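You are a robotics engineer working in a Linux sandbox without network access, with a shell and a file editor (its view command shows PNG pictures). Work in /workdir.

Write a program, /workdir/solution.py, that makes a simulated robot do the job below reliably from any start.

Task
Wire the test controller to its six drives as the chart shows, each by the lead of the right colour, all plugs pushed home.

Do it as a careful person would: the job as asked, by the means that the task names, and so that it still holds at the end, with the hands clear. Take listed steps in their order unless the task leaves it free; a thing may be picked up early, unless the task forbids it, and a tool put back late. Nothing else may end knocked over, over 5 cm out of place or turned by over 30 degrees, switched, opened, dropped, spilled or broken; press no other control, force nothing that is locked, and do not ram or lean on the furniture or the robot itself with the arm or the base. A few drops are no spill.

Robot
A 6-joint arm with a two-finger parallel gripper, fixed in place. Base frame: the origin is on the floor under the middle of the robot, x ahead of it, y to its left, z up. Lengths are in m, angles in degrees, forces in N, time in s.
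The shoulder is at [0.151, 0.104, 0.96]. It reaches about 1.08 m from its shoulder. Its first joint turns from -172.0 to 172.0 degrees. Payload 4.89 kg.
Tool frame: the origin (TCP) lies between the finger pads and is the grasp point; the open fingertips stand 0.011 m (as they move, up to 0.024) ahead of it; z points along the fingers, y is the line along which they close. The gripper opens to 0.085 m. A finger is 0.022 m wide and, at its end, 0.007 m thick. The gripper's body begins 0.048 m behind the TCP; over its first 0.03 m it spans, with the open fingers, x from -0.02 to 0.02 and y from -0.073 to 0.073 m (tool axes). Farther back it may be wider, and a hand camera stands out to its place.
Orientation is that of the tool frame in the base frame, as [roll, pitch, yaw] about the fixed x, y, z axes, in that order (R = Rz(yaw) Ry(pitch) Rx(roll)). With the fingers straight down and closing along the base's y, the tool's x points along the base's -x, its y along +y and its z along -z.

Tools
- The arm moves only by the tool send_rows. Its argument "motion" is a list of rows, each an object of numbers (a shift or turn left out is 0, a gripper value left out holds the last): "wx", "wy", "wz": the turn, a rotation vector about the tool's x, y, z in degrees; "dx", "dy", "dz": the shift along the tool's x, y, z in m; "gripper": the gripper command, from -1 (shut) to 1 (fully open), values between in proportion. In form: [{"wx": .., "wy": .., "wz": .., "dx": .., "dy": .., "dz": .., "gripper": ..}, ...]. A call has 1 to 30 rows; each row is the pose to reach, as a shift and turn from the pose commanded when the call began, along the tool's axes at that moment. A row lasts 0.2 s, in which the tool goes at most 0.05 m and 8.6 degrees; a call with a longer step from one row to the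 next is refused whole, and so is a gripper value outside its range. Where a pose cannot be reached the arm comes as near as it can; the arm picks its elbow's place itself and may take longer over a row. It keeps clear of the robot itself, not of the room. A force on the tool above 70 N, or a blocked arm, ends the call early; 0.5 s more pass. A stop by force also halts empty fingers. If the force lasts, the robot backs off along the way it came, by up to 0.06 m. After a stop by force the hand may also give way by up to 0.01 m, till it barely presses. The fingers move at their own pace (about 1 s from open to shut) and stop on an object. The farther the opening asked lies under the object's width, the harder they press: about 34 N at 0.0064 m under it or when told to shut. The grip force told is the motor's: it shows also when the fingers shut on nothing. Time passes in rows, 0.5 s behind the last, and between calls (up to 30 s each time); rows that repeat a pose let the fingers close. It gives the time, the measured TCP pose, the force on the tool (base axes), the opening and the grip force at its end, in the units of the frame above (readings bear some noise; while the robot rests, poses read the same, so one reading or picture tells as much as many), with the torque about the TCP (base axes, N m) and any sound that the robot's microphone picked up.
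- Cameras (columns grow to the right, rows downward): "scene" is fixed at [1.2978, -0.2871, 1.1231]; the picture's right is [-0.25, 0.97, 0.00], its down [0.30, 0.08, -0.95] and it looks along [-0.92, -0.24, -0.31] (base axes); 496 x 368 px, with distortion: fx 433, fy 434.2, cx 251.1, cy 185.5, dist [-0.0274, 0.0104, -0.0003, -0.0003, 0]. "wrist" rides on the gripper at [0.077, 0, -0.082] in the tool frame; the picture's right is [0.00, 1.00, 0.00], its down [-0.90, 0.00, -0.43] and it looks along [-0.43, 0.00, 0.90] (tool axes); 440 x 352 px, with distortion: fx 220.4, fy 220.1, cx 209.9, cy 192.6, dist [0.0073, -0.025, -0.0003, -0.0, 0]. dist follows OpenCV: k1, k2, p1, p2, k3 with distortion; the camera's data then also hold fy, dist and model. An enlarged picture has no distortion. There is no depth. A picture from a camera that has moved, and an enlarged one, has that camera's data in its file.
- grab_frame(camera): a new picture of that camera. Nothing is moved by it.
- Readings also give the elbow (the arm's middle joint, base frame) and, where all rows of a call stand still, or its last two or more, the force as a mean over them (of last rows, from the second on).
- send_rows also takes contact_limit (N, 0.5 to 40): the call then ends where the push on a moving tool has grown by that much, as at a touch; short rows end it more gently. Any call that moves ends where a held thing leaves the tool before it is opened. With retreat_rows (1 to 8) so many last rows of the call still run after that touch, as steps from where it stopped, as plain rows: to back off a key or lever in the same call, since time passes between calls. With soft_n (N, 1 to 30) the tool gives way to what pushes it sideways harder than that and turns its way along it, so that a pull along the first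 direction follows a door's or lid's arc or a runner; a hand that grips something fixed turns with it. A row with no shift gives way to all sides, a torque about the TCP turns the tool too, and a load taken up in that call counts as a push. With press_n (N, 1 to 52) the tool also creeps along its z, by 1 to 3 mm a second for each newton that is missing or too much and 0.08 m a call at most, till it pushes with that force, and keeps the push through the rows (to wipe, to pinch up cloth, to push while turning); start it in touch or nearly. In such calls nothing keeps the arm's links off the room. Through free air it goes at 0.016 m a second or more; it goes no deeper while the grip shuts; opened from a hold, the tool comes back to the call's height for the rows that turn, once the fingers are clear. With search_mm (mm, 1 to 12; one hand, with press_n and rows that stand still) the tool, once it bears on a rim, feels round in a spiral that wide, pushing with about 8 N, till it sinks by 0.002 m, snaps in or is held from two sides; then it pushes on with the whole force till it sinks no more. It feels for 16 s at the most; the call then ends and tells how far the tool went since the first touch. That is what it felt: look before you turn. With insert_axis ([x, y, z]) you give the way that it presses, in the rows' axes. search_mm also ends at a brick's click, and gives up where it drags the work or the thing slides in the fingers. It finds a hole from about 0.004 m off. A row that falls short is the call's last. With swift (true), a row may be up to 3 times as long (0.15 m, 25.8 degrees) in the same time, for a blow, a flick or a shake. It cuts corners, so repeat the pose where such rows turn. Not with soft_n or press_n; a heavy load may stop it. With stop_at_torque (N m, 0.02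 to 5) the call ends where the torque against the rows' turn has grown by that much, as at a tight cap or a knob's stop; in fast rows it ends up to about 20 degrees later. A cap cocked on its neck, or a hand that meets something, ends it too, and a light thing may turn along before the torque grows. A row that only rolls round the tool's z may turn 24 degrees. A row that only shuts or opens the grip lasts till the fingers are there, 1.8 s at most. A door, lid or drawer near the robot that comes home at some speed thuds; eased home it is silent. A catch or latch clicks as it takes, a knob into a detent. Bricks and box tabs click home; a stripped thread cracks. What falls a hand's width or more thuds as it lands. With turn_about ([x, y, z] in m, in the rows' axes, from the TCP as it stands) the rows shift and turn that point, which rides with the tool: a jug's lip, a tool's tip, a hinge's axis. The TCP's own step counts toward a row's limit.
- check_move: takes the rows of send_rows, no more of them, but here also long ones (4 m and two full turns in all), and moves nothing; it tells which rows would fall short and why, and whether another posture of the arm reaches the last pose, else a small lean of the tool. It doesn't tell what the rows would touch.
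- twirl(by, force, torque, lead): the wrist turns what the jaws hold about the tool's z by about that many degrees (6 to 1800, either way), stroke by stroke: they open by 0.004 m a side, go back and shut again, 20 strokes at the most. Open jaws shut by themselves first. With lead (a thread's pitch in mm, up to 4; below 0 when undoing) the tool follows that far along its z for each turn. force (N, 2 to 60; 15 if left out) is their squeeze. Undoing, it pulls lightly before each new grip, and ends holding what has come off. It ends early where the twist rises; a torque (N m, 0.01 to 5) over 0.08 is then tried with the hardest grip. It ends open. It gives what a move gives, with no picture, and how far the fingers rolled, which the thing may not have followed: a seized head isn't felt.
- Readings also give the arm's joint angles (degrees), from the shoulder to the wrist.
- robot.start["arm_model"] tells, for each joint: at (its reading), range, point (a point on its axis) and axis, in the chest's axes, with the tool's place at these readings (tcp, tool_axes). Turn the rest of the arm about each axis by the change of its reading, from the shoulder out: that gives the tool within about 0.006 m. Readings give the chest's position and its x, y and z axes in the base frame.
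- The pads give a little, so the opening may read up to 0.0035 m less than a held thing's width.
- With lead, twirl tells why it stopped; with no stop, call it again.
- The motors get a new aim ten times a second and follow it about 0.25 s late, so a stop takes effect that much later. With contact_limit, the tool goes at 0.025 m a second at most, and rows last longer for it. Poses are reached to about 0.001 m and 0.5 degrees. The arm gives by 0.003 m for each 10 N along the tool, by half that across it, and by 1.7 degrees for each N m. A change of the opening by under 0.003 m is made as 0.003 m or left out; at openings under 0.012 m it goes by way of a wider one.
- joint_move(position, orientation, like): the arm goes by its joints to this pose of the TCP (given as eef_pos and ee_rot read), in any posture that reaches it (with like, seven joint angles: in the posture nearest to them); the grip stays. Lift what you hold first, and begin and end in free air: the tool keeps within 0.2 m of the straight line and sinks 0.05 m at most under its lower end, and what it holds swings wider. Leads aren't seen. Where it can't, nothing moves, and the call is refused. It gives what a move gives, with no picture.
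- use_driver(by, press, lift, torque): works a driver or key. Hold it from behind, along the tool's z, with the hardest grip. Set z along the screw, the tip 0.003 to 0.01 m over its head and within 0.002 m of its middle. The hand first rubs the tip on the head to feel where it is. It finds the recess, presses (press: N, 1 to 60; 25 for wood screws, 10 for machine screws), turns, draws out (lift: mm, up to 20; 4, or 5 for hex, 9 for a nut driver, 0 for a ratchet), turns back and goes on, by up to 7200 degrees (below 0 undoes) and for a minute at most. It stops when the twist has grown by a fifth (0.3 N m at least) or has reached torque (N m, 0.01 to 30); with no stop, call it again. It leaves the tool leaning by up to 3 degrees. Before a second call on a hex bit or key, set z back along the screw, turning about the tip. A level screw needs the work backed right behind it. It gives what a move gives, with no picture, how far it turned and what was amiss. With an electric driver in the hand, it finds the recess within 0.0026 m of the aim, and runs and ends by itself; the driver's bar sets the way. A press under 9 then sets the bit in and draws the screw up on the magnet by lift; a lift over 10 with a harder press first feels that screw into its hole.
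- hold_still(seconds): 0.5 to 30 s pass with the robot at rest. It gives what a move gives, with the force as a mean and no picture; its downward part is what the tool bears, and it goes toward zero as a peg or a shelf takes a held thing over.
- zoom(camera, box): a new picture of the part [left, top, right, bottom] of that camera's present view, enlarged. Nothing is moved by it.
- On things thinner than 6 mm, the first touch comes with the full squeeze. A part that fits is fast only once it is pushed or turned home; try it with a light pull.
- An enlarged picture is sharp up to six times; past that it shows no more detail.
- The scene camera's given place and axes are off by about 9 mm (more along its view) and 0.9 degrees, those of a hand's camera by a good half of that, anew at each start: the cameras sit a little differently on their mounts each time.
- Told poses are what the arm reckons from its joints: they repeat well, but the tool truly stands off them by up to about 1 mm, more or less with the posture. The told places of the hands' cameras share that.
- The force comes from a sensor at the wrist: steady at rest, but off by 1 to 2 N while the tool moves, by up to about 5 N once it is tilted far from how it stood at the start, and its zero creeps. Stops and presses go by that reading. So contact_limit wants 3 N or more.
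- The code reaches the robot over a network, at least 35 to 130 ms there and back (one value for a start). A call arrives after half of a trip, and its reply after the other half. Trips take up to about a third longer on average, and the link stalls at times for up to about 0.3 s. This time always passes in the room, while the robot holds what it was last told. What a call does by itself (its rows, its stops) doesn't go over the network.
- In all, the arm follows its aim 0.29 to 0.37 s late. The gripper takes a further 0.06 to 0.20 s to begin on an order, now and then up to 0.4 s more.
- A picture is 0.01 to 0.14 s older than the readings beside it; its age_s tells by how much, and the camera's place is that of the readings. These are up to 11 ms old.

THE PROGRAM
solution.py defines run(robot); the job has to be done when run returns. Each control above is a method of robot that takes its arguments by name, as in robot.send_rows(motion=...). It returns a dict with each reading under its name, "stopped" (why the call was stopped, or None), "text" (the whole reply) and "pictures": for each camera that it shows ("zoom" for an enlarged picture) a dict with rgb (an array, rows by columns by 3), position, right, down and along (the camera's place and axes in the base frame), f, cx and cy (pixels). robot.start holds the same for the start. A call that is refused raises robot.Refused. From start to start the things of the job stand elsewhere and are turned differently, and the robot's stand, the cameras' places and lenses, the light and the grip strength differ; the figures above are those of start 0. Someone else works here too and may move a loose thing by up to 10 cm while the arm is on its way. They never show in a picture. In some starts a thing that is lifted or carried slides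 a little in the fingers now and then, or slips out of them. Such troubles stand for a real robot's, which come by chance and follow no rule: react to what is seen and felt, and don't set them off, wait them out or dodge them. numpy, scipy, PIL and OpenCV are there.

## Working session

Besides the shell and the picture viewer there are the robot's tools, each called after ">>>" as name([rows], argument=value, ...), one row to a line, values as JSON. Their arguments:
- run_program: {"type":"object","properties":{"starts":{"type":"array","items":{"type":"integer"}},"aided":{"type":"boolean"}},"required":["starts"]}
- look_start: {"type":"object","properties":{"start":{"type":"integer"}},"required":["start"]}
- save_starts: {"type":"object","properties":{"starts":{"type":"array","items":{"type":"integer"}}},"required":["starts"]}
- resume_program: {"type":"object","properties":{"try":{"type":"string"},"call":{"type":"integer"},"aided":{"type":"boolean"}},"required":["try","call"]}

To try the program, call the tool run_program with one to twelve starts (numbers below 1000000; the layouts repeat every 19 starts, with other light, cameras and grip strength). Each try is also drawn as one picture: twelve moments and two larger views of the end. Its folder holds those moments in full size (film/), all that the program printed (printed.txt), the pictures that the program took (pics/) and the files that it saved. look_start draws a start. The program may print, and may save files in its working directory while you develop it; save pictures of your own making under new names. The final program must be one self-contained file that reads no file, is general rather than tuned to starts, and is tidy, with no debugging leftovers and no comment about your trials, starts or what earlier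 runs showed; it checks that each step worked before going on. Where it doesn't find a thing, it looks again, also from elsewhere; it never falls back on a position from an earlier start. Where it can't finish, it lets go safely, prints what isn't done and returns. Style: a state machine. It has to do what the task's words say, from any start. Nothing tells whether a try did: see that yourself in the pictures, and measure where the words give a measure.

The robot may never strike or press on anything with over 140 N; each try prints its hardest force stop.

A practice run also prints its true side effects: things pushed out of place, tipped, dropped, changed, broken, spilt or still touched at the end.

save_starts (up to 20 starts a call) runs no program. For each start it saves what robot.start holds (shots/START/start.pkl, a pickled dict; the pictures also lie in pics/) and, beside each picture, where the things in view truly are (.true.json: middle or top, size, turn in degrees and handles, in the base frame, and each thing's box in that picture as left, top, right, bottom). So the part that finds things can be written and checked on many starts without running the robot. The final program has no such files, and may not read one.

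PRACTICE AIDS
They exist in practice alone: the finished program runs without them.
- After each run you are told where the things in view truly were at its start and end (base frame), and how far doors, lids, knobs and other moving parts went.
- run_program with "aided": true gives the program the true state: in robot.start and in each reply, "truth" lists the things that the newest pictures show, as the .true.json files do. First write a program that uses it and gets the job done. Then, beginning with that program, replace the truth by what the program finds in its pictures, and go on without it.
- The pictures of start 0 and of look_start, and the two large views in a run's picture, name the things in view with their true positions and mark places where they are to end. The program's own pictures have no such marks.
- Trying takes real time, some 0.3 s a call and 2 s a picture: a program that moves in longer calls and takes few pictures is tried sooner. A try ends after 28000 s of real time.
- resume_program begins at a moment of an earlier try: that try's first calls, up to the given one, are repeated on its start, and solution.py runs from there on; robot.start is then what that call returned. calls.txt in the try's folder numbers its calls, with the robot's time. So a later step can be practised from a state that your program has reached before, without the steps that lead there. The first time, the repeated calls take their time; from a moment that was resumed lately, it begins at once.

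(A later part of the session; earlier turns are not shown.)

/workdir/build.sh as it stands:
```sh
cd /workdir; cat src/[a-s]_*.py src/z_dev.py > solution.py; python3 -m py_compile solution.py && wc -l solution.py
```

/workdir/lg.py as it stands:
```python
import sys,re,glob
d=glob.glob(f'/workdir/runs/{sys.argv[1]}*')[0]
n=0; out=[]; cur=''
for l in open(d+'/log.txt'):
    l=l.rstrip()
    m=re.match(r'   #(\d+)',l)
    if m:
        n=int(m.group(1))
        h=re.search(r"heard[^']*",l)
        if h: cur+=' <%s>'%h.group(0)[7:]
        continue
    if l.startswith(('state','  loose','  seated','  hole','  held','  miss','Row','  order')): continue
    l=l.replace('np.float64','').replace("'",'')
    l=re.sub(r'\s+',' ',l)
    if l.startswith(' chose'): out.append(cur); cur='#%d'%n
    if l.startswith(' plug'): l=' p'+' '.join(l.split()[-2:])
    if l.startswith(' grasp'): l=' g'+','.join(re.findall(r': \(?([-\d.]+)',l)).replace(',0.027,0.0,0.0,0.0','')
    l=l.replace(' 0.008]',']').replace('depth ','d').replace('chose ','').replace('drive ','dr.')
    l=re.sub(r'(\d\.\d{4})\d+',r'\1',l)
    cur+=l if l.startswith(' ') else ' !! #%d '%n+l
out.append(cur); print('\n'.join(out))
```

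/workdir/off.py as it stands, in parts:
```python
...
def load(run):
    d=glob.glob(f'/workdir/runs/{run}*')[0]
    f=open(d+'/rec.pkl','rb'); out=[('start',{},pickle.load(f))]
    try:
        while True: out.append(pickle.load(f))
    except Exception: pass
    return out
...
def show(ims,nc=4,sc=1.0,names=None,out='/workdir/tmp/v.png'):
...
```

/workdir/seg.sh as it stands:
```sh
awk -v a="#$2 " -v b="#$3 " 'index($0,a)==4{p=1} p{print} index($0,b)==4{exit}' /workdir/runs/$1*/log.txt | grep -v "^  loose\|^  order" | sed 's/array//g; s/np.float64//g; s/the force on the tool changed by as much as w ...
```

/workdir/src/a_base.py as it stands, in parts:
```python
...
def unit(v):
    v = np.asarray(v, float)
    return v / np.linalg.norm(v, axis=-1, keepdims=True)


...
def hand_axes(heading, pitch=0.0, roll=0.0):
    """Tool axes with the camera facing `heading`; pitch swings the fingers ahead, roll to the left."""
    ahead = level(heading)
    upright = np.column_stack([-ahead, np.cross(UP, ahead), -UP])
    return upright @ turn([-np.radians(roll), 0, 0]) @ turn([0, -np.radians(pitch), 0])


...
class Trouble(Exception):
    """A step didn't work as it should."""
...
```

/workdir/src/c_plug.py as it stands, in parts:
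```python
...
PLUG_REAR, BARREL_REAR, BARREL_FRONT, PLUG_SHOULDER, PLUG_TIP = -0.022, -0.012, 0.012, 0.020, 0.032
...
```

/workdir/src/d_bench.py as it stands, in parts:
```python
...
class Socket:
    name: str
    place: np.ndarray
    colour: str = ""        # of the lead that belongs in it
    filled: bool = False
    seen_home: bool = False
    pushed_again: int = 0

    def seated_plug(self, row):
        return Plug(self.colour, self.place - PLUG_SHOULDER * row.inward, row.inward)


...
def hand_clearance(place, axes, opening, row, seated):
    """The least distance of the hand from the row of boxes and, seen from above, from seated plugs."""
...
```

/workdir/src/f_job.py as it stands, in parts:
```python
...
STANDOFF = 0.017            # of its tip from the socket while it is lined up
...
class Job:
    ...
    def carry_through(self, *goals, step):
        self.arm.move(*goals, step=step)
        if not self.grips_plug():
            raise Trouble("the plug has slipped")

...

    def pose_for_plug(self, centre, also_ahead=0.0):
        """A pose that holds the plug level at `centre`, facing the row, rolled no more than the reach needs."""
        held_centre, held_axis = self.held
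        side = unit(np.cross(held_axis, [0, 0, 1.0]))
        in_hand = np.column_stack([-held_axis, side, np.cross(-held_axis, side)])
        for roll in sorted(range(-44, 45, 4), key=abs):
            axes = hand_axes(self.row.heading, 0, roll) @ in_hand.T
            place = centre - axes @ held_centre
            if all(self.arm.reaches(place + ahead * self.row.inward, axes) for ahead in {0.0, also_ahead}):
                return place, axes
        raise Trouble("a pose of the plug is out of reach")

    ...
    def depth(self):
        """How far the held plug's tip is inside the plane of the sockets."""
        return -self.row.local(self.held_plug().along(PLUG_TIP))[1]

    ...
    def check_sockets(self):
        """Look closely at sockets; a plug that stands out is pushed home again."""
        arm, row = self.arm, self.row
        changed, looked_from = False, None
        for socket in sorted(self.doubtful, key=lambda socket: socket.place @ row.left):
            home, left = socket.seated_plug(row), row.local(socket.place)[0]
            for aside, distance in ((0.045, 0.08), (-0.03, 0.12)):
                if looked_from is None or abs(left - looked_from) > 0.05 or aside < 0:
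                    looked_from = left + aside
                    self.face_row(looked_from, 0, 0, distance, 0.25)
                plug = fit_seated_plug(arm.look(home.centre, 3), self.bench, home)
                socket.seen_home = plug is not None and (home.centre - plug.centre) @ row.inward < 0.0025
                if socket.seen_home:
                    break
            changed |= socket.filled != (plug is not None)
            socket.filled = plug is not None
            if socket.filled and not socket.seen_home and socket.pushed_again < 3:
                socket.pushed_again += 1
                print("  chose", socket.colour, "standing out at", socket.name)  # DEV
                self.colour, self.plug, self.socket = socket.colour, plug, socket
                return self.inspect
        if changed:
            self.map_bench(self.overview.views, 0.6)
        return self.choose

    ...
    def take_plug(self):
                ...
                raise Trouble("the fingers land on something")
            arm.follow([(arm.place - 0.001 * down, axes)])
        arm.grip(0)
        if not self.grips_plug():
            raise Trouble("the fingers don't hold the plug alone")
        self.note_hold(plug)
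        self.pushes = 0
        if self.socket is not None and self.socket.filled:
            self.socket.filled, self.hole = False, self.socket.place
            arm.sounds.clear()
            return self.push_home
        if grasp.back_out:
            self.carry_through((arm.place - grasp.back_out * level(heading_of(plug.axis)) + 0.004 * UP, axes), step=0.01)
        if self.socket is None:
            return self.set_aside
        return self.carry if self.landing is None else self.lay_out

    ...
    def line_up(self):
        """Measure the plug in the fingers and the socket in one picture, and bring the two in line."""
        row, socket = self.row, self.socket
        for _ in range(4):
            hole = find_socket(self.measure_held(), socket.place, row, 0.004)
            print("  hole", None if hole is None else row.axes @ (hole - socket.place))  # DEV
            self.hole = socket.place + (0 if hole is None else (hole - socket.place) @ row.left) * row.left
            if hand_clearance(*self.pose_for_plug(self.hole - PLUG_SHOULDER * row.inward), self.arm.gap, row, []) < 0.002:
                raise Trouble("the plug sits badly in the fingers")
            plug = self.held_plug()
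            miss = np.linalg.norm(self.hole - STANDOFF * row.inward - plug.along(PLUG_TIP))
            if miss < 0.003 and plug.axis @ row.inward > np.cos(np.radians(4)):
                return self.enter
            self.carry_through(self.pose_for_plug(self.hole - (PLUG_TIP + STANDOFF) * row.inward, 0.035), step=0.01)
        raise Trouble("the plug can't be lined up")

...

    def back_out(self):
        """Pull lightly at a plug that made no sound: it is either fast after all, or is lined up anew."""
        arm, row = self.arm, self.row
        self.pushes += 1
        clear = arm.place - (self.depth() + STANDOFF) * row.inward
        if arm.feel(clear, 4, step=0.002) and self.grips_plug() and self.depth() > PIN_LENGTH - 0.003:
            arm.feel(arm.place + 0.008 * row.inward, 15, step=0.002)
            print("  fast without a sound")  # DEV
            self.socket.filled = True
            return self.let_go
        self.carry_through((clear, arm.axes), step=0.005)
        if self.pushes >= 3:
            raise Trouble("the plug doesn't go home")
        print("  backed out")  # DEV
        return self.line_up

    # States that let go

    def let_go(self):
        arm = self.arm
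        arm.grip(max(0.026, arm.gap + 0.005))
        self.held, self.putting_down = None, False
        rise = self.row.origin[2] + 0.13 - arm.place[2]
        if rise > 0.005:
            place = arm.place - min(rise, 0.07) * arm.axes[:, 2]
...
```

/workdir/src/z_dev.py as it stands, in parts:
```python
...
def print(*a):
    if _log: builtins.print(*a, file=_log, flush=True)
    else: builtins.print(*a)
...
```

```bash
cd /workdir && grep -n "pop" runs/014_start7/log.txt | cut -c1-60; python3 - <<'E'
def sub(f,a,b,cnt=1):
    s=open(f).read(); assert s.count(a)>=1,(f,a); open(f,'w').write(s.replace(a,b,cnt))
j='/workdir/src/f_job.py'
sub(j,'''    def pose_for_plug(self, centre, also_ahead=0.0):
        """A pose that holds the plug level at `centre`, facing the row, rolled no more than the reach needs."""
        held_centre, held_axis = self.held
        side = unit(np.cross(held_axis, [0, 0, 1.0]))
        in_hand = np.column_stack([-held_axis, side, np.cross(-held_axis, side)])
        for roll in sorted(range(-44, 45, 4), key=abs):
            axes = hand_axes(self.row.heading, 0, roll) @ in_hand.T
            place = centre - axes @ held_centre
''','''    def rolled_pose(self, centre, roll):
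        """The pose that holds the plug level at `centre`, facing the row, with the hand rolled round it."""
        held_centre, held_axis = self.held
        side = unit(np.cross(held_axis, [0, 0, 1.0]))
        axes = hand_axes(self.row.heading, 0, roll) @ np.array([-held_axis, side, np.cross(-held_axis, side)])
        return centre - axes @ held_centre, axes

    def pose_for_plug(self, centre, also_ahead=0.0):
        """Such a pose, rolled no more than the reach needs."""
        for roll in sorted(range(-44, 45, 4), key=abs):
            place, axes = self.rolled_pose(centre, roll)
''')
sub(j,'''            if hand_clearance(*self.pose_for_plug(self.hole - PLUG_SHOULDER * row.inward), self.arm.gap, row, []) < 0.002:
''','''            if hand_clearance(*self.rolled_pose(socket.seated_plug(row).centre, 0), self.arm.gap, row, []) < 0.0015:
''')
sub(j,'''            self.socket.filled, self.hole = False, self.socket.place
            arm.sounds.clear()
            return self.push_home
''','''            self.socket.filled = False
            return self.back_out
''')
s=open(j).read()
a=s.index('    def back_out(self):'); b=s.index('    # States that let go')
s=s[:a]+'''    def back_out(self):
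        """Draw a plug that isn't home out of its socket, to line it up anew."""
        arm = self.arm
        self.carry_through((arm.place - (self.depth() + STANDOFF) * self.row.inward, arm.axes), step=0.004)
        self.pushes += 1
        if self.pushes >= 3:
            raise Trouble("the plug doesn't go home")
        print("  backed out")  # DEV
        return self.line_up

'''+s[b:]
open(j,'w').write(s)
sub(j,"a plug that stands out is pushed home again","a plug that stands out is plugged in again")
sub(j,"pushed_again","redone",9); sub('/workdir/src/d_bench.py',"pushed_again","redone")
E
bash build.sh; cp -r src bak/src_$(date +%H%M)
```

```text
1812 solution.py
```

>>> run_program(starts=[200,201,202,203,204,205,206,207])

```text
start 200: the program ran to its end; ended at 1637 s after 871 calls; force stops 1, the hardest at 70 N; side effects: none; picture: runs/015_start200/film.png
truly, at the start (base frame, m): red lead middle [0.521, -0.433, 0.743]; red plug middle [0.56, -0.54, 0.748], turned -173.0 degrees; red plug middle [0.508, -0.546, 0.748], turned -173.0 degrees; green lead middle [0.144, -0.456, 0.743]; green plug middle [0.172, -0.566, 0.748], turned -179.0 degrees; green plug middle [0.12, -0.567, 0.748], turned -179.0 degrees; yellow lead middle [0.419, -0.468, 0.743]; yellow plug middle [0.406, -0.58, 0.748], turned 160.0 degrees; yellow plug middle [0.357, -0.563, 0.748], turned 160.0 degrees; orange lead middle [0.08, -0.404, 0.743]; orange plug middle [0.078, -0.517, 0.748], turned 166.0 degrees; orange plug middle [0.028, -0.504, 0.748], turned 166.0 degrees; purple lead middle [0.647, -0.453, 0.743]; purple plug middle [0.653, -0.567, 0.748], turned 170.0 degrees; purple plug middle [0.602, -0.557, 0.748], turned 170.0 degrees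; white lead middle [0.231, -0.501, 0.743]
truly, at the end (base frame, m): red lead middle [0.569, -0.574, 0.766]; red plug middle [0.443, -0.655, 0.776], turned 10.0 degrees; red plug middle [0.7, -0.655, 0.776], turned -180.0 degrees; green lead middle [0.481, -0.571, 0.765]; green plug middle [0.615, -0.655, 0.776], turned -180.0 degrees; green plug middle [0.352, -0.655, 0.776], turned -180.0 degrees; yellow lead middle [0.396, -0.593, 0.763]; yellow plug middle [0.263, -0.655, 0.776], turned 180.0 degrees; yellow plug middle [0.53, -0.655, 0.776], turned -180.0 degrees; orange lead middle [0.264, -0.579, 0.763]; orange plug middle [0.13, -0.655, 0.776], turned 180.0 degrees; orange plug middle [0.397, -0.655, 0.776], turned 6.0 degrees; purple lead middle [0.178, -0.576, 0.775]; purple plug middle [0.045, -0.655, 0.776], turned 180.0 degrees; purple plug middle [0.307, -0.655, 0.776], turned 2.0 degrees; white lead middle [0.108, -0.417, 0.747]
real 2283 s; filled 10 home 0 picks 45 troubles 33 t 1636.8

start 201: the program ran to its end; ended at 1094 s after 607 calls; force stops 0; side effects: none; picture: runs/015_start201/film.png
truly, at the start (base frame, m): red lead middle [0.496, -0.462, 0.743]; red plug middle [0.544, -0.566, 0.748], turned -164.0 degrees; red plug middle [0.503, -0.572, 0.748], turned -163.0 degrees; green lead middle [0.14, -0.398, 0.745]; green plug middle [0.137, -0.519, 0.748], turned 167.0 degrees; green plug middle [0.092, -0.491, 0.748], turned 172.0 degrees; yellow lead middle [0.415, -0.417, 0.743]; yellow plug middle [0.43, -0.529, 0.748], turned 174.0 degrees; yellow plug middle [0.379, -0.524, 0.748], turned 174.0 degrees; orange lead middle [0.071, -0.394, 0.744]; orange plug middle [0.041, -0.493, 0.748],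 turned 146.0 degrees; orange plug middle [-0.009, -0.485, 0.748], turned 149.0 degrees; purple lead middle [0.605, -0.44, 0.743]; purple plug middle [0.684, -0.518, 0.748], turned -146.0 degrees; purple plug middle [0.643, -0.548, 0.748], turned -151.0 degrees; white lead middle [0.248, -0.393, 0.743]
truly, at the end (base frame, m): red lead middle [0.56, -0.538, 0.773]; red plug middle [0.7, -0.605, 0.776], turned 0.0 degrees; red plug middle [0.443, -0.605, 0.776], turned 180.0 degrees; green lead middle [0.163, -0.317, 0.743]; green plug middle [0.142, -0.427, 0.748], turned 161.0 degrees; green plug middle [0.189, -0.415, 0.748], turned -159.0 degrees; yellow lead middle [0.284, -0.415, 0.753]; yellow plug middle [0.263, -0.605, 0.776], turned 0.0 degrees; yellow plug middle [0.317, -0.284, 0.649], turned 140.0 degrees; orange lead middle [0.106, -0.336, 0.743]; orange plug middle [0.117, -0.443, 0.748], turned 163.0 degrees; orange plug middle [0.034, -0.439, 0.748], turned 153.0 degrees; purple lead middle [0.176, -0.524, 0.758]; purple plug middle [0.308, -0.605, 0.776], turned -180.0 degrees; purple plug middle [0.045, -0.605, 0.776], turned 180.0 degrees; white lead middle [0.236, -0.317, 0.741]
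real 1140 s; filled 5 home 1 picks 45 troubles 38 t 1093.6

start 202: the program ran to its end; ended at 114 s after 108 calls; force stops 0; side effects: none; picture: runs/015_start202/film.png
truly, at the start (base frame, m): red lead middle [0.555, -0.37, 0.743]; red plug middle [0.612, -0.468, 0.748], turned -163.0 degrees; red plug middle [0.562, -0.484, 0.748], turned -163.0 degrees; green lead middle [0.202, -0.357, 0.745]; green plug middle [0.278, -0.441, 0.748], turned -150.0 degrees; green plug middle [0.234, -0.466, 0.748], turned -152.0 degrees; yellow lead middle [0.476, -0.365, 0.743]; yellow plug middle [0.496, -0.477, 0.748], turned 177.0 degrees; yellow plug middle [0.444, -0.474, 0.748], turned 177.0 degrees; orange lead middle [0.146, -0.386, 0.745]; orange plug middle [0.112, -0.496, 0.748], turned 149.0 degrees; orange plug middle [0.069, -0.468, 0.748], turned 149.0 degrees; purple lead middle [0.751, -0.38, 0.743]; purple plug middle [0.799, -0.483, 0.748], turned -168.0 degrees; purple plug middle [0.748, -0.493, 0.748], turned -168.0 degrees; white lead middle [0.332, -0.348, 0.743]
truly, at the end (base frame, m): red plug middle [0.562, -0.484, 0.748], turned -163.0 degrees; green lead middle [0.202, -0.357, 0.744]; green plug middle [0.278, -0.441, 0.748], turned -150.0 degrees; green plug middle [0.234, -0.466, 0.748], turned -151.0 degrees; yellow lead middle [0.476, -0.365, 0.743]; yellow plug middle [0.496, -0.477, 0.748], turned 177.0 degrees; yellow plug middle [0.444, -0.474, 0.748], turned 177.0 degrees; orange lead middle [0.15, -0.371, 0.745]; orange plug middle [0.111, -0.494, 0.748], turned 153.0 degrees; orange plug middle [0.049, -0.414, 0.748], turned 136.0 degrees; white lead middle [0.332, -0.348, 0.743]; white plug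 middle [0.391, -0.445, 0.748], turned -162.0 degrees; bearing pack middle [-0.07, -0.51, 0.749], turned -176.0 degrees; brown mailer left inner wall middle [-0.171, -0.455, 0.741], turned to 0.0 degrees (shut 90.0, open 0.0); brown mailer left wall top middle [-0.205, -0.455, 0.741], turned to 0.0 degrees (shut 90.0, open 0.0); brown mailer left outer wall middle [-0.24, -0.455, 0.741], turned to 0.0 degrees (shut 90.0, open 0.0)
truly, parts that move: brown mailer left inner wall turns from 90 (shut) to 0 (open) degrees: 0 at the start, 0 to 0 on the way, 0 at the end; brown mailer left wall top turns from 90 (shut) to 0 (open) degrees: 0 at the start, 0 to 0 on the way, 0 at the end; brown mailer left outer wall turns from 90 (shut) to 0 (open) degrees: 0 at the start, 0 to 0 on the way, 0 at the end
real 118 s; filled 0 home 0 picks 1 troubles 40 t 114.3

start 203: the program ran to its end; ended at 488 s after 297 calls; force stops 0; side effects: none; picture: runs/015_start203/film.png
truly, at the start (base frame, m): red lead middle [0.683, -0.401, 0.746]; red plug middle [0.707, -0.51, 0.748], turned 179.0 degrees; red plug middle [0.655, -0.512, 0.748], turned -180.0 degrees; green lead middle [0.399, -0.333, 0.743]; green plug middle [0.431, -0.447, 0.748], turned -176.0 degrees; green plug middle [0.358, -0.439, 0.748], turned 173.0 degrees; yellow lead middle [0.498, -0.429, 0.743]; yellow plug middle [0.556, -0.527, 0.748], turned -163.0 degrees; yellow plug middle [0.506, -0.542, 0.748], turned -163.0 degrees; orange lead middle [0.115, -0.414, 0.743]; orange plug middle [0.166, -0.516, 0.748], turned -167.0 degrees; orange plug middle [0.115, -0.528, 0.748], turned -167.0 degrees; purple lead middle [0.731, -0.318, 0.742]; purple plug middle [0.773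, -0.424, 0.748], turned -171.0 degrees; purple plug middle [0.733, -0.427, 0.749], turned -161.0 degrees; white lead middle [0.374, -0.443, 0.743]
truly, at the end (base frame, m): red lead middle [0.721, -0.522, 0.756]; red plug middle [0.85, -0.605, 0.776], turned -180.0 degrees; red plug middle [0.593, -0.605, 0.776], turned 180.0 degrees; green lead middle [0.633, -0.523, 0.759]; green plug middle [0.765, -0.605, 0.776], turned -180.0 degrees; green plug middle [0.503, -0.605, 0.776], turned 180.0 degrees; yellow lead middle [0.547, -0.546, 0.764]; yellow plug middle [0.413, -0.605, 0.776], turned 179.0 degrees; yellow plug middle [0.68, -0.605, 0.776], turned -179.0 degrees; orange lead middle [0.415, -0.524, 0.765]; orange plug middle [0.547, -0.605, 0.776], turned -180.0 degrees; orange plug middle [0.28, -0.605, 0.776], turned 180.0 degrees; purple lead middle [0.328, -0.525, 0.77]; purple plug middle [0.195, -0.605, 0.776], turned -180.0 degrees; purple plug middle [0.457, -0.605, 0.776], turned 0.0 degrees; white lead middle [0.237, -0.521, 0.758]
real 700 s; filled 12 home 12 picks 13 troubles 0 t 488.2

start 204: the program ran to its end; ended at 1008 s after 607 calls; force stops 1, the hardest at 84 N; side effects: none; picture: runs/015_start204/film.png
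truly, at the start (base frame, m): red lead middle [0.689, -0.392, 0.743]; red plug middle [0.715, -0.503, 0.748], turned 180.0 degrees; red plug middle [0.663, -0.502, 0.748], turned 180.0 degrees; green lead middle [0.215, -0.449, 0.746]; green plug middle [0.289, -0.533, 0.748], turned -150.0 degrees; green plug middle [0.244, -0.559, 0.748], turned -150.0 degrees; yellow lead middle [0.577, -0.409, 0.743]; yellow plug middle [0.547, -0.519, 0.748], turned 151.0 degrees; yellow plug middle [0.502, -0.494, 0.748], turned 151.0 degrees; orange lead middle [0.264, -0.342, 0.743]; orange plug middle [0.289, -0.452, 0.748], turned 179.0 degrees; orange plug middle [0.237, -0.451, 0.748], turned 179.0 degrees; purple lead middle [0.791, -0.363, 0.743]; purple plug middle [0.808, -0.475, 0.748], turned 175.0 degrees; purple plug middle [0.756, -0.471, 0.748], turned 175.0 degrees; white lead middle [0.387, -0.445, 0.743]
truly, at the end (base frame, m): red lead middle [0.721, -0.529, 0.766]; red plug middle [0.593, -0.605, 0.776], turned 180.0 degrees; red plug middle [0.85, -0.605, 0.777], turned -179.0 degrees; green lead middle [0.637, -0.523, 0.769]; green plug middle [0.503, -0.605, 0.776], turned 180.0 degrees; green plug middle [0.765, -0.605, 0.777], turned 5.0 degrees; yellow lead middle [0.546, -0.54, 0.769]; yellow plug middle [0.413, -0.605, 0.776], turned 180.0 degrees; yellow plug middle [0.68, -0.605, 0.776], turned -180.0 degrees; orange lead middle [0.405, -0.543, 0.778]; orange plug middle [0.28, -0.605, 0.776], turned 180.0 degrees; orange plug middle [0.547, -0.605, 0.776], turned -179.0 degrees; purple lead middle [0.216, -0.414, 0.752]; purple plug middle [0.195, -0.605, 0.776], turned 180.0 degrees; purple plug middle [0.224, -0.282, 0.645], turned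 35.0 degrees; white lead middle [0.266, -0.538, 0.775]
real 1105 s; filled 11 home 0 picks 45 troubles 33 t 1007.9

start 205: the program ran to its end; ended at 561 s after 336 calls; force stops 0; side effects: none; picture: runs/015_start205/film.png
truly, at the start (base frame, m): red lead middle [0.56, -0.317, 0.743]; red plug middle [0.59, -0.427, 0.748], turned -178.0 degrees; red plug middle [0.538, -0.428, 0.748], turned -178.0 degrees; green lead middle [0.288, -0.391, 0.743]; green plug middle [0.325, -0.499, 0.748], turned -174.0 degrees; green plug middle [0.274, -0.504, 0.748], turned -174.0 degrees; yellow lead middle [0.571, -0.43, 0.748]; yellow plug middle [0.631, -0.526, 0.748], turned 168.0 degrees; yellow plug middle [0.58, -0.516, 0.748], turned 168.0 degrees; orange lead middle [0.149, -0.398, 0.743]; orange plug middle [0.202, -0.498, 0.748], turned -165.0 degrees; orange plug middle [0.152, -0.511, 0.748], turned -165.0 degrees; purple lead middle [0.774, -0.351, 0.743]; purple plug middle [0.809, -0.458, 0.748], turned -175.0 degrees; purple plug middle [0.757, -0.463, 0.748], turned -175.0 degrees; white lead middle [0.4, -0.4, 0.743]
truly, at the end (base frame, m): red lead middle [0.721, -0.491, 0.763]; red plug middle [0.85, -0.555, 0.776], turned -180.0 degrees; green lead middle [0.636, -0.476, 0.773]; green plug middle [0.765, -0.555, 0.776], turned 0.0 degrees; yellow lead middle [0.53, -0.509, 0.767]; yellow plug middle [0.413, -0.555, 0.776], turned 180.0 degrees; orange lead middle [0.415, -0.477, 0.772]; orange plug middle [0.28, -0.555, 0.776], turned 180.0 degrees; purple lead middle [0.327, -0.473, 0.761]; purple plug middle [0.195, -0.555, 0.776], turned 179.0 degrees; white lead middle [0.238, -0.471, 0.758]; white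 plug middle [0.367, -0.555, 0.776], turned -180.0 degrees; white plug middle [0.11, -0.555, 0.776], turned 180.0 degrees
real 792 s; filled 12 home 12 picks 15 troubles 0 t 561.0

start 206: the program ran to its end; ended at 524 s after 314 calls; force stops 0; side effects: none; picture: runs/015_start206/film.png
truly, at the start (base frame, m): red lead middle [0.567, -0.493, 0.743]; red plug middle [0.601, -0.601, 0.748], turned -175.0 degrees; red plug middle [0.549, -0.605, 0.748], turned -175.0 degrees; green lead middle [0.233, -0.502, 0.743]; green plug middle [0.227, -0.615, 0.748], turned 164.0 degrees; green plug middle [0.177, -0.601, 0.748], turned 164.0 degrees; yellow lead middle [0.429, -0.495, 0.745]; yellow plug middle [0.474, -0.597, 0.748], turned -169.0 degrees; yellow plug middle [0.424, -0.61, 0.748], turned -170.0 degrees; orange lead middle [0.021, -0.498, 0.743]; orange plug middle [0.07, -0.601, 0.748], turned -168.0 degrees; orange plug middle [0.019, -0.611, 0.748], turned -168.0 degrees; purple lead middle [0.792, -0.509, 0.743]; purple plug middle [0.769, -0.62, 0.748], turned 154.0 degrees; purple plug middle [0.722, -0.598, 0.748], turned 155.0 degrees; white lead middle [0.385, -0.482, 0.745]
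truly, at the end (base frame, m): red lead middle [0.622, -0.571, 0.757]; red plug middle [0.75, -0.655, 0.776], turned 180.0 degrees; red plug middle [0.493, -0.655, 0.776], turned 180.0 degrees; green lead middle [0.531, -0.571, 0.766]; green plug middle [0.665, -0.655, 0.776], turned 180.0 degrees; green plug middle [0.403, -0.655, 0.776], turned 180.0 degrees; yellow lead middle [0.446, -0.575, 0.761]; yellow plug middle [0.58, -0.655, 0.776], turned 180.0 degrees; yellow plug middle [0.313, -0.655, 0.776], turned 180.0 degrees; orange lead middle [0.316, -0.577, 0.771]; orange plug middle [0.18, -0.655, 0.775], turned 179.0 degrees; orange plug middle [0.447, -0.655, 0.776], turned 0.0 degrees; purple lead middle [0.227, -0.573, 0.76]; purple plug middle [0.357, -0.655, 0.776], turned -180.0 degrees; purple plug middle [0.095, -0.654, 0.776], turned 180.0 degrees; white lead middle [0.142, -0.573, 0.762]
real 705 s; filled 12 home 12 picks 14 troubles 0 t 524.0

start 207: the program ran to its end; ended at 236 s after 166 calls; force stops 0; side effects: none; picture: runs/015_start207/film.png
truly, at the start (base frame, m): red lead middle [0.516, -0.34, 0.743]; red plug middle [0.576, -0.437, 0.748], turned -161.0 degrees; red plug middle [0.527, -0.453, 0.748], turned -161.0 degrees; green lead middle [0.174, -0.38, 0.746]; green plug middle [0.238, -0.476, 0.748], turned -158.0 degrees; green plug middle [0.194, -0.489, 0.748], turned -157.0 degrees; yellow lead middle [0.369, -0.362, 0.743]; yellow plug middle [0.435, -0.457, 0.748], turned -156.0 degrees; yellow plug middle [0.39, -0.471, 0.748], turned -157.0 degrees; orange lead middle [0.091, -0.354, 0.746]; orange plug middle [0.063, -0.461, 0.748], turned 152.0 degrees; orange plug middle [0.014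, -0.44, 0.748], turned 153.0 degrees; purple lead middle [0.604, -0.369, 0.743]; purple plug middle [0.675, -0.458, 0.748], turned -155.0 degrees; purple plug middle [0.627, -0.48, 0.748], turned -155.0 degrees; white lead middle [0.327, -0.404, 0.749]
truly, at the end (base frame, m): red lead middle [0.516, -0.34, 0.743]; red plug middle [0.576, -0.437, 0.748], turned -161.0 degrees; red plug middle [0.527, -0.453, 0.748], turned -161.0 degrees; green lead middle [0.188, -0.356, 0.745]; green plug middle [0.286, -0.404, 0.748], turned -133.0 degrees; green plug middle [0.26, -0.449, 0.748], turned -131.0 degrees; yellow lead middle [0.446, -0.494, 0.766]; yellow plug middle [0.313, -0.555, 0.776], turned 180.0 degrees; yellow plug middle [0.58, -0.555, 0.776], turned -180.0 degrees; orange lead middle [0.095, -0.357, 0.744]; orange plug middle [0.062, -0.464, 0.748], turned 149.0 degrees; orange plug middle [0.017, -0.44, 0.748], turned 151.0 degrees; purple lead middle [0.604, -0.369, 0.743]; purple plug middle [0.675, -0.458, 0.748], turned -155.0 degrees; purple plug middle [0.627, -0.48, 0.748], turned -155.0 degrees; white lead middle [0.076, -0.325, 0.747]
real 307 s; filled 2 home 0 picks 4 troubles 40 t 236.0
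```

```bash
cd /workdir; for s in 202 207; do python3 lg.py 015_start$s | cut -c1-420; done; bash seg.sh 015_start202 27 33 250 | grep -v held; bash seg.sh 015_start207 86 92 250 | grep -v held
```

```text
 drives [0.3706, 0.2851, 0.1998] drives [-0.2001, -0.2848, -0.3691] chart [red, orange, green, purple, yellow, white] [0 3 1 4 2 5]
#19 orange [-0.358 0.103] -> aside p0.84 1.0 g0.0 p0.91 0.96 aside [-0.36 0.2] !! #28 set_aside: a move fell short (None) aside [-0.36 0.2] !! #29 set_aside: a move fell short (None) !! #32 let_go: a move fell short (None) !! #34 let_go: a move fell short (None) !! #36 let_go: a move fell short (None) !! #38 let_go: a move fell short (None) !! #40 let_go: a move fell short (None) !! #42 let_go: a move fell short (Non
 drives [0.3705, 0.2854, 0.2004] drives [-0.2, -0.2847, -0.3693] chart [red, orange, green, purple, yellow, white] [0 3 1 4 2 5]
#19 green [-0.143 0.097] -> aside p0.83 0.99 g0.0 p0.89 0.98 aside [-0.14 0.2]
#34 yellow [0.053 0.114] -> E [0.03 0.21] p0.88 0.99 g0.0 p0.91 0.96 d0.0083 <snap> d0.0125
#55 yellow [0.06 0.155] -> dr.E p0.88 1.0 g0.0 p0.9 0.98 d0.007 <snap> d0.0116
#74 white [-0.127 0.053] -> dr.F [-0.1 0.21] p0.89 0.96 g0.0 p0.89 0.92 !! #86 lower: a move fell short (None) aside [-0.38 0.21] !! #87 set_aside: a move fell short (None) !! #90 let_go: a move fell short (None) !! #92 let_go: a move fell short (None) !! #94 let_go: a move fell short (None) !! #96 let_go: a move fell short (None) !! #98 let_go: a move fell short (None) !! #100 let_go: a move fell short (None) !! #10
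   #27 zoom
state set_aside
  aside [-0.36   0.2    0.008]
   #28 t=39.5 send n=9  p=[0.07, -0.3986, 0.7857] r=[179.8, -0.2, 80.1] F=[0.1, -0.5, 0.4] gap=0.0157  
set_aside: a move fell short (None)
state recover
state set_aside
  aside [-0.36   0.2    0.008]
   #29 t=40.6 send n=5  p=[0.07, -0.3986, 0.7857] r=[179.8, -0.2, 80.1] F=[-0.2, -0.5, 0.3] gap=0.0157  
set_aside: a move fell short (None)
state recover
   #30 t=42.7 send n=6 {'contact_limit': 4} p=[0.07, -0.3987, 0.7642] r=[179.8, -0.2, 80.1] F=[-0.1, -0.1, 0.7] gap=0.0157 row 6: LIMIT 
state let_go
   #31 t=44.0 send n=1  p=[0.07, -0.3987, 0.7642] r=[179.8, -0.2, 80.1] F=[-0.1, -0.21, 0.28] gap=0.0264  
   #32 t=45.0 send n=4  p=[0.07, -0.3988, 0.7887] r=[179.8, -0.2, 80.1] F=[0.2, 0.0, -0.4] gap=0.0264  
let_go: a move fell short (None)
state recover
state let_go
   #33 t=46.1 send n=1  p=[0.07, -0.3988, 0.7886] r=[179.8, -0.2, 80.6] F=[0.23, -0.27, -0.27] gap=0.0312  
   #86 t=153.6 send n=7  p=[0.0099, -0.5209, 0.8466] r=[-179.8, 0.5, 89.9] F=[0.0, -0.1, 0.2] gap=0.0157  
lower: a move fell short (None)
state recover
state set_aside
  aside [-0.38   0.21   0.008]
   #87 t=155.7 send n=15  p=[0.0051, -0.443, 0.8464] r=[-179.8, 0.0, 89.9] F=[0.5, -0.7, -0.1] gap=0.0157  
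set_aside: a move fell short (None)
state recover
   #88 t=159.4 send n=21 {'contact_limit': 4} p=[0.0051, -0.4433, 0.7938] r=[-179.8, 0.0, 89.9] F=[0.3, -0.1, 0.2] gap=0.0157  
state let_go
   #89 t=160.5 send n=1  p=[0.0051, -0.4433, 0.7938] r=[-179.8, 0.0, 89.9] F=[0.11, -0.06, 0.35] gap=0.0263  
   #90 t=161.9 send n=4  p=[0.0054, -0.4428, 0.8479] r=[-179.8, 0.1, 89.9] F=[0.4, 0.0, 0.0] gap=0.0263  
let_go: a move fell short (None)
state recover
state let_go
   #91 t=163.4 send n=1  p=[0.0054, -0.4429, 0.8478] r=[-179.8, 0.0, 89.9] F=[0.45, -0.11, -0.18] gap=0.0311  
   #92 t=164.3 send n=2  p=[0.0054, -0.4429, 0.8478] r=[-179.8, 0.0, 89.9] F=[0.5, -0.3, -0.3] gap=0.0311  
```

```bash
cd /workdir && python3 lg.py 015_start201 | cut -c1-220 | head -22;  python3 lg.py 015_start204 | cut -c1-220 | head -24
```

```text
 drives [0.3701, 0.2849, 0.1999] drives [-0.1996, -0.2848, -0.3696] chart [red, orange, green, purple, yellow, white] [0 3 1 4 2 5]
#19 green [-0.237 0.133] -> aside p0.84 0.99 g0.0 p0.88 0.95 touch 0.0009 aside [-0.15 0.21]
#35 white [-0.094 0.117] -> dr.F [-0.07 0.18] p0.85 0.98 g0.0 p0.88 0.92 !! #46 lay_out: a move fell short (None) aside [-0.1 0.21]
#54 purple [0.312 0.075] -> dr.D [-0.02 0.21] p0.8 0.97 g0.0 p0.85 0.91 d0.0082 <snap> d0.0126
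#75 purple [-0.072 0.176] -> D p0.65 1.0 g0.0 p0.75 0.68 d0.0081 <snap> d0.0122
#94 red [0.174 0.049] -> A [0.28 0.22] p0.86 0.99 g0.0 p0.89 0.98 d0.0081 <snap> d0.0124
#121 red [0.166 0.31] -> dr.A p0.23 0.52 g0.002 p0.2 0.17 !! #125 take_plug: the plug has moved
#137 red [0.166 0.31] -> dr.A p0.18 0.52 g0.352,0.027,0.016,0.0,0.0 p0.19 0.17 !! #141 take_plug: the plug has moved
#153 red [0.167 0.311] -> dr.A p0.16 0.52 g0.362,0.027,-0.016,0.0,0.0 p0.21 0.29 !! #157 take_plug: the plug has moved
#169 red [0.166 0.31] -> dr.A p0.18 0.52 g0.706,0.027,0.032,0.0,0.0 p0.19 0.19 !! #173 take_plug: the plug has moved
#185 red [0.167 0.311] -> dr.A p0.2 0.52 g0.704,0.027,-0.032,0.0,0.0 p0.23 0.29 !! #189 take_plug: the plug has moved
#201 red [0.166 0.311] -> dr.A p0.21 0.52 g1.078,0.027,0.048,0.0,0.0 p0.21 0.21 !! #205 take_plug: the plug has moved
#217 red [0.166 0.311] -> dr.A p0.19 0.51 g1.114,0.027,-0.048,0.0,0.0 p0.19 0.23 !! #221 take_plug: the plug has moved
#233 red [0.166 0.31] -> dr.A p0.24 0.53 g2.0 p0.17 0.16 !! #237 take_plug: the plug has moved
#248 red [0.164 0.311] -> drag drag [0.1168 0.2256 0.008 ] 0.1 end [0.1564 0.3168 0.008 ] to [0.18 0.11] gap 0.0035
#263 red [0.153 0.277] -> dr.A p0.8 1.0 g0.0 p0.86 0.91 touch 0.0008 d0.0089 <snap> d0.0131
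#285 yellow [0.117 0.319] -> E [0.21 0.2] p0.41 0.97 g0.0 p0.38 0.35 !! #293 take_plug: the fingers dont hold the plug alone
#299 yellow [0.007 0.157] -> E [0.21 0.2] p0.87 0.98 g0.0 p0.87 0.89 touch 0.0007 d0.0084 <snap> d0.0126
#321 yellow [-0.012 0.31] -> dr.E p0.13 0.62 g0.0 p0.14 0.15 !! #325 take_plug: the plug has moved
#331 yellow [-0.012 0.309] -> dr.E p0.15 0.62 g0.352,0.027,-0.016,0.0,0.0 p0.17 0.23 !! #335 take_plug: the plug has moved
#341 yellow [-0.012 0.309] -> dr.E p0.14 0.62 g0.352,0.027,0.016,0.0,0.0 p0.17 0.21 !! #345 take_plug: the plug has moved
#351 yellow [-0.012 0.309] -> dr.E p0.2 0.62 g0.704,0.027,0.032,0.0,0.0 p0.2 0.19 !! #355 take_plug: the plug has moved
 drives [0.3705, 0.2854, 0.2003] drives [-0.2002, -0.2848, -0.3695] chart [red, orange, green, purple, yellow, white] [0 3 1 4 2 5]
#21 red [0.234 0.121] -> A [0.21 0.21] p0.9 0.99 g0.0 p0.89 0.94 d0.008 <snap> d0.0124
#42 red [0.064 0.036] -> dr.A p0.95 1.0 g0.0 p0.94 1.0 d0.0013 <snap> searched, d0.0116 d0.0116
#62 yellow [0.062 0.106] -> E [0.2 0.21] p0.88 1.0 g0.0 p0.89 0.93 d0.0091 <snap> d0.0133
#83 yellow [0.102 0.115] -> dr.E p0.79 0.98 g0.0 p0.89 0.97 d0.0071 <snap> d0.0113
#102 green [-0.195 0.091] -> C [0.21 0.21] p0.89 1.0 g0.0 p0.91 0.93 d0.0085 <snap> d0.0126
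#123 green [0.175 0.218] -> dr.C p0.9 0.99 g0.0 p0.93 0.95 d0.0005 <snap> searched, d0.0111 d0.011
#143 white [-0.112 0.066] -> dr.F [-0.1 0.21] p0.91 0.95 g0.0 p0.94 0.96 d0.0092 <snap> d0.0136
#164 white [-0.143 0.147] -> F p0.72 0.97 g0.0 p0.44 0.19 !! #169 take_plug: the plug has moved
#174 white [-0.143 0.147] -> F p0.85 0.97 g0.352,0.027,-0.016,0.0,0.0 p0.87 0.92 d0.0073 <snap> d0.0119
#195 orange [-0.191 0.171] -> dr.B [0.07 0.21] p0.87 1.0 g0.0 p0.91 0.98 d0.0082 <snap> d0.0129
#216 orange [-0.135 0.065] -> B p0.82 1.0 g1.765,0.022,-0.012,-0.008,0.035 p0.89 0.98 <pop> !! #228 carry: a move fell short (stopped in row 11: the force on the tool passed its limit at 84 N (the readings are from after
#237 white [-0.242 0.022] -> dr.F p0.9 0.99 g0.5 p0.95 0.98 d0.0094 <snap> d0.0135
#256 orange [-0.168 0.024] -> B p0.91 1.0 g0.938,0.027,0.004,0.0,0.0 p0.96 0.98 d0.0075 <snap> d0.0122
#277 purple [0.327 0.149] -> dr.D [-0.01 0.2] p0.87 0.96 g0.0 p0.91 0.94 d0.0094 <snap> d0.0138
#298 purple [-0.217 0.312] -> D p0.17 0.55 g0.0 p0.19 0.22 !! #302 take_plug: the plug has moved
#308 purple [-0.217 0.312] -> D p0.13 0.55 g0.352,0.027,-0.016,0.0,0.0 p0.14 0.13 !! #312 take_plug: the plug has moved
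#318 purple [-0.217 0.312] -> D p0.15 0.55 g0.352,0.027,0.016,0.0,0.0 p0.09 0.08 !! #322 take_plug: the plug has moved
#328 purple [-0.217 0.312] -> D p0.14 0.55 g0.704,0.027,0.032,0.0,0.0 p0.1 0.06 !! #332 take_plug: the plug has moved
#338 purple [-0.217 0.311] -> D p0.15 0.54 g0.731,0.027,-0.032,0.0,0.0 p0.17 0.17 !! #342 take_plug: the plug has moved
#348 purple [-0.217 0.311] -> D p0.14 0.54 g1.056,0.027,0.048,0.0,0.0 p0.13 0.1 !! #352 take_plug: the plug has moved
#358 purple [-0.216 0.312] -> D p0.16 0.55 g1.244,0.027,-0.048,0.0,0.0 p0.15 0.16 !! #362 take_plug: the plug has moved
#368 purple [-0.217 0.312] -> D p0.14 0.55 g2.0 p0.18 0.19 !! #372 take_plug: the plug has moved
#378 purple [-0.217 0.311] -> D p0.27 0.55 g2.352,0.027,-0.016,0.0,0.0 p0.21 0.18 !! #382 take_plug: the plug has moved
```

```bash
cd /workdir && python3 - <<'E'
from off import *
for run,ids in (('015_start202',(26,28,30,32)),('015_start207',(85,86,87,90)),('015_start201',(45,46))):
    r=load(run)
    for i in ids:
        if 'joint angles' in r[i][2]: print(run,i,r[i][2]['joint angles'],r[i][2]['eef_pos'],r[i][2]['elbow'], [l for l in r[i][2]['text'].split('\n') if not l.startswith(('t:','eef','ee_','ft_','finger','grip','joint a','elbow','chest','mean'))])
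    m=r[0][2]['arm_model']; print(np.array(m['range']).tolist(), m['point'][0], r[0][2]['chest position'])
E
```

```text
015_start202 26 [-105.4, 22.3, 0.0, 129.8, 152.0, 90.0, 15.5] [0.071, -0.4634, 0.7641] [0.0241, -0.158, 1.3528] ["joints allow a turn about the tool's z of: [160.0, -190.0]"]
015_start202 28 [-108.3, 12.6, 0.0, 139.5, 152.0, 89.8, -8.5] [0.07, -0.3986, 0.7857] [0.0371, -0.0898, 1.375] ["out of reach, approached as far as the arm can: row 6 (row 6: the arm would meet the robot's body; short by 0.011 m and 3.0 degrees)", "joints allow a turn about the tool's z of: [180.0, -160.0]"]
015_start202 30 [-108.3, 16.7, 0.0, 140.2, 156.7, 89.8, -8.5] [0.07, -0.3987, 0.7642] [0.0281, -0.1181, 1.3671] ["joints allow a turn about the tool's z of: [180.0, -160.0]", "stopped in row 6: the force on the tool changed by as much as was asked; the commanded pose now lies on the row's line, as far along as the tool got"]
015_start202 32 [-108.3, 12.1, 0.0, 139.4, 151.3, 89.8, -8.4] [0.07, -0.3988, 0.7887] [0.039, -0.0872, 1.3761] ["out of reach, approached as far as the arm can: row 2 (row 2: the arm would meet the robot's body; short by 0.022 m and 0.0 degrees)", "joints allow a turn about the tool's z of: [180.0, -160.0]"]
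[[-170.0, 170.0], [-95.0, 112.0], [0.0, 0.0], [2.0, 164.0], [-66.0, 273.0], [-170.0, 170.0], [-175.0, 175.0]] [0.06, 0.0, 0.0] [-0.0001, -0.0001, 0.96]
015_start207 85 [-111.1, 15.1, 0.0, 119.9, 135.0, 89.9, -20.6] [0.0107, -0.5032, 0.8508] [0.027, -0.106, 1.3698] ["joints allow a turn about the tool's z of: [190.0, -150.0]"]
015_start207 86 [-110.3, 17.4, 0.0, 117.8, 135.7, 90.0, -20.2] [0.0099, -0.5209, 0.8466] [0.0221, -0.1219, 1.3661] ["out of reach, approached as far as the arm can: row 3 (row 3: the arm would meet the robot's body; short by 0.01 m and 0.0 degrees)", "joints allow a turn about the tool's z of: [190.0, -150.0]"]
015_start207 87 [-114.4, 8.6, 0.0, 129.5, 138.2, 90.2, -24.3] [0.0051, -0.443, 0.8464] [0.04, -0.061, 1.38] ["out of reach, approached as far as the arm can: row 6 (row 6: the arm would meet the robot's body; short by 0.012 m and 0.0 degrees)", "joints allow a turn about the tool's z of: [190.0, -150.0]"]
015_start207 90 [-114.4, 8.4, 0.0, 129.4, 138.0, 90.2, -24.3] [0.0054, -0.4428, 0.8479] [0.0411, -0.0602, 1.38] ["out of reach, approached as far as the arm can: row 3 (row 3: the arm would meet the robot's body; short by 0.016 m and 0.0 degrees)", "joints allow a turn about the tool's z of: [190.0, -150.0]"]
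[[-170.0, 170.0], [-95.0, 112.0], [0.0, 0.0], [2.0, 164.0], [-66.0, 273.0], [-170.0, 170.0], [-175.0, 175.0]] [0.06, 0.0, 0.0] [0.0002, 0.0, 0.9601]
015_start201 45 [-80.1, 7.7, 0.0, 78.4, 86.6, 90.0, 10.0] [0.2872, -0.5191, 1.1666] [0.077, -0.0551, 1.3811] ["joints allow a turn about the tool's z of: [160.0, -180.0]"]
015_start201 46 [-112.4, 14.3, 0.0, 106.0, 120.2, 89.8, -22.3] [-0.0221, -0.5533, 0.9317] [0.0259, -0.1001, 1.372] ["out of reach, approached as far as the arm can: row 21 (row 21: the arm would meet the robot's body; short by 0.016 m and 0.0 degrees)", "joints allow a turn about the tool's z of: [190.0, -150.0]"]
[[-170.0, 170.0], [-95.0, 112.0], [0.0, 0.0], [2.0, 164.0], [-66.0, 273.0], [-170.0, 170.0], [-175.0, 175.0]] [0.06, 0.0, 0.0] [-0.0002, -0.0001, 0.96]
```

```bash
cd /workdir && python3 lg.py 015_start200 | cut -c1-250 | head -24; python3 ov.py 015_start201 "[0,1,2,3,4,5,14,15,17]"
```

```text
 drives [0.3698, 0.2853, 0.201] drives [-0.199, -0.2846, -0.3699] chart [red, orange, green, purple, yellow, white] [0 3 1 4 2 5]
#19 green [-0.157 0.108] -> aside p0.78 0.99 g0.0 p0.86 0.95 aside [-0.16 0.2]
#34 white [-0.105 0.06] -> dr.F [-0.07 0.18] p0.9 0.99 g0.0 p0.9 0.95 !! #45 lay_out: a move fell short (None) aside [-0.1 0.2]
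#53 white [-0.074 0.094] -> dr.F [-0.08 0.19] p0.85 0.99 g0.0 p0.89 0.92 !! #64 lay_out: a move fell short (None) aside [-0.06 0.2]
#72 yellow [0.079 0.093] -> E [0.09 0.21] p0.87 1.0 g0.0 p0.91 0.96 d0.0087 <snap> d0.013
#93 yellow [0.03 0.038] -> dr.E p0.82 1.0 g0.3 p0.87 0.91 d0.0085 <snap> d0.0127
#112 orange [-0.25 0.16] -> dr.B [0.07 0.21] p0.85 1.0 g0.0 p0.82 0.96 d0.0078 <snap> d0.0121
#133 orange [-0.04 0.226] -> B p0.72 1.0 g0.524,0.027,0.008,0.0,0.0 p0.85 0.91 d0.0029 <snap> searched, d0.0139 d0.0139
#155 purple [0.275 0.117] -> aside p0.87 0.99 g0.0 p0.8 0.99 aside [0.28 0.21]
#170 red [0.18 0.127] -> dr.A [0.08 0.19] p0.87 0.98 g0.0 p0.91 0.96 d0.0095 <snap> d0.0141
#191 red [0.189 0.188] -> A p0.82 0.99 g0.0 p0.88 0.92 d0.0105 <snap> d0.015
#210 green [-0.178 0.158] -> dr.C [0.01 0.2] p0.71 0.99 g2.335,0.022,-0.02,-0.008,0.0 p0.83 0.91 touch -0.0043 d0.0092 <snap> d0.0147
#234 green [0.063 0.147] -> C p0.89 0.99 g0.0 p0.91 0.95 d0.0089 <snap> d0.0136
#253 white [-0.162 0.127] -> dr.F [-0.1 0.21] p0.91 0.98 g0.554,0.027,-0.012,-0.008,0.0 p0.86 0.94 !! #266 lay_out: a move fell short (None) aside [-0.09 0.21]
#274 white [-0.201 0.265] -> dr.F [-0.1 0.21] p0.8 0.95 g0.0 p0.87 0.91 !! #285 lay_out: a move fell short (None) aside [-0.13 0.2]
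#293 white [-0.128 0.2] -> dr.F [-0.1 0.21] p0.85 0.98 g0.0 p0.9 0.93 !! #304 lay_out: a move fell short (None) aside [-0.14 0.2]
#312 white [-0.14 0.199] -> dr.F [-0.1 0.21] p0.78 0.98 g0.0 p0.85 0.95 !! #323 lay_out: a move fell short (None) aside [-0.14 0.2]
#331 white [-0.142 0.2] -> dr.F [-0.1 0.21] p0.85 0.97 g0.0 p0.89 0.95 !! #342 lay_out: a move fell short (None) aside [-0.14 0.2]
#350 white [-0.276 0.194] -> dr.F [-0.1 0.21] !! #351 inspect: a move fell short (None)
#355 purple [0.334 0.144] -> dr.D [-0.01 0.2] p0.78 0.98 g0.0 p0.73 0.94 d0.0082 <snap> d0.0124
#376 purple [-0.101 0.193] -> D p0.81 1.0 g0.202 p0.71 0.64 d0.0073 <snap> d0.0113
#395 white [-0.107 0.148] -> dr.F [-0.1 0.21] p0.83 0.97 g0.002 p0.9 0.98 !! #406 lay_out: a move fell short (None) aside [-0.14 0.21]
#414 white [-0.144 0.21] -> dr.F [-0.1 0.21] p0.83 0.98 g0.0 p0.85 0.95 !! #425 lay_out: a move fell short (None) aside [-0.13 0.21]
#433 white [0. 0.275] -> dr.F [-0.1 0.21] p0.91 1.0 g0.002 p0.88 0.94 !! #444 lay_out: a move fell short (None) aside [-0.13 0.21]
```

View /workdir/tmp/v.png

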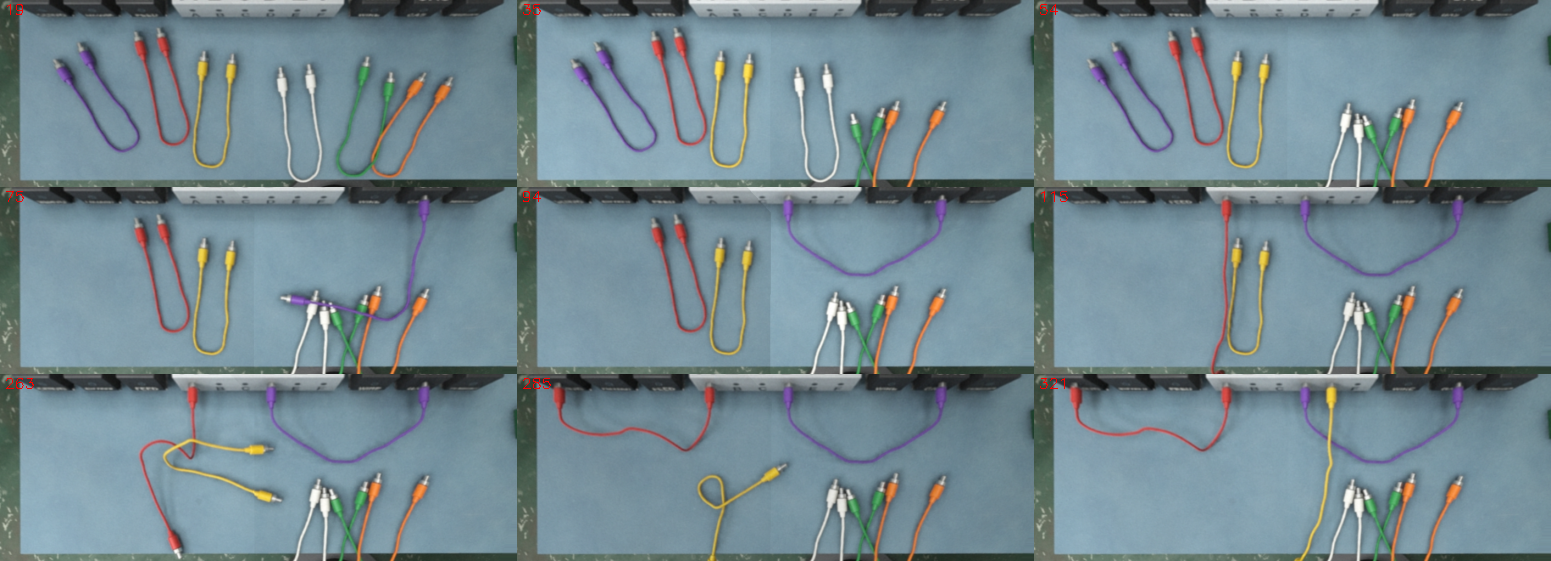

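```bash
cd /workdir && ls runs/015_start207/film | head -20; python3 - <<'E'
from off import *
import glob
a=cv2.imread(sorted(glob.glob('runs/015_start207/film/*'))[-1])[:,:,::-1]
r=load('015_start207'); s=r[0][2]['pictures']['scene']['rgb']
r2=load('015_start202'); s2=r2[0][2]['pictures']['scene']['rgb']
b=cv2.imread(sorted(glob.glob('runs/015_start202/film/*'))[-1])[:,:,::-1]
show([s,a,s2,b],2,1.4)
print(r[0][2]['arm_model'])
E
```

```text
00_0s.png
01_17s.png
02_38s.png
03_49s.png
04_66s.png
05_85s.png
06_103s.png
07_123s.png
08_162s.png
09_180s.png
10_212s.png
11_236s.png
{'at': [-82.14, 5.13, 0.0, 92.66, 97.8, 90.02, -82.14], 'range': [[-170.0, 170.0], [-95.0, 112.0], [0.0, 0.0], [2.0, 164.0], [-66.0, 273.0], [-170.0, 170.0], [-175.0, 175.0]], 'point': [[0.06, 0.0, 0.0], [0.1967, 0.0189, 0.0], [0.1967, 0.0189, 0.0], [0.0721, -0.0367, 0.4233], [0.1252, -0.4214, 0.3702], [0.251, -0.4041, 0.3702], [0.2647, -0.5031, 0.2702]], 'axis': [[0.0, 0.0, 1.0], [0.9906, 0.1367, 0.0], [0.0, 0.0, 0.0], [0.9906, 0.1367, 0.0], [-0.9906, -0.1367, 0.0], [-0.1367, 0.9906, -0.0002], [-0.0003, -0.0003, -1.0]], 'slides': [False, False, False, False, False, False, False], 'tcp': [0.2646, -0.5032, 0.1281], 'tool_axes': [[-1.0, 0.0001, 0.0003], [0.0001, 1.0, -0.0003], [-0.0003, -0.0003, -1.0]]}
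```

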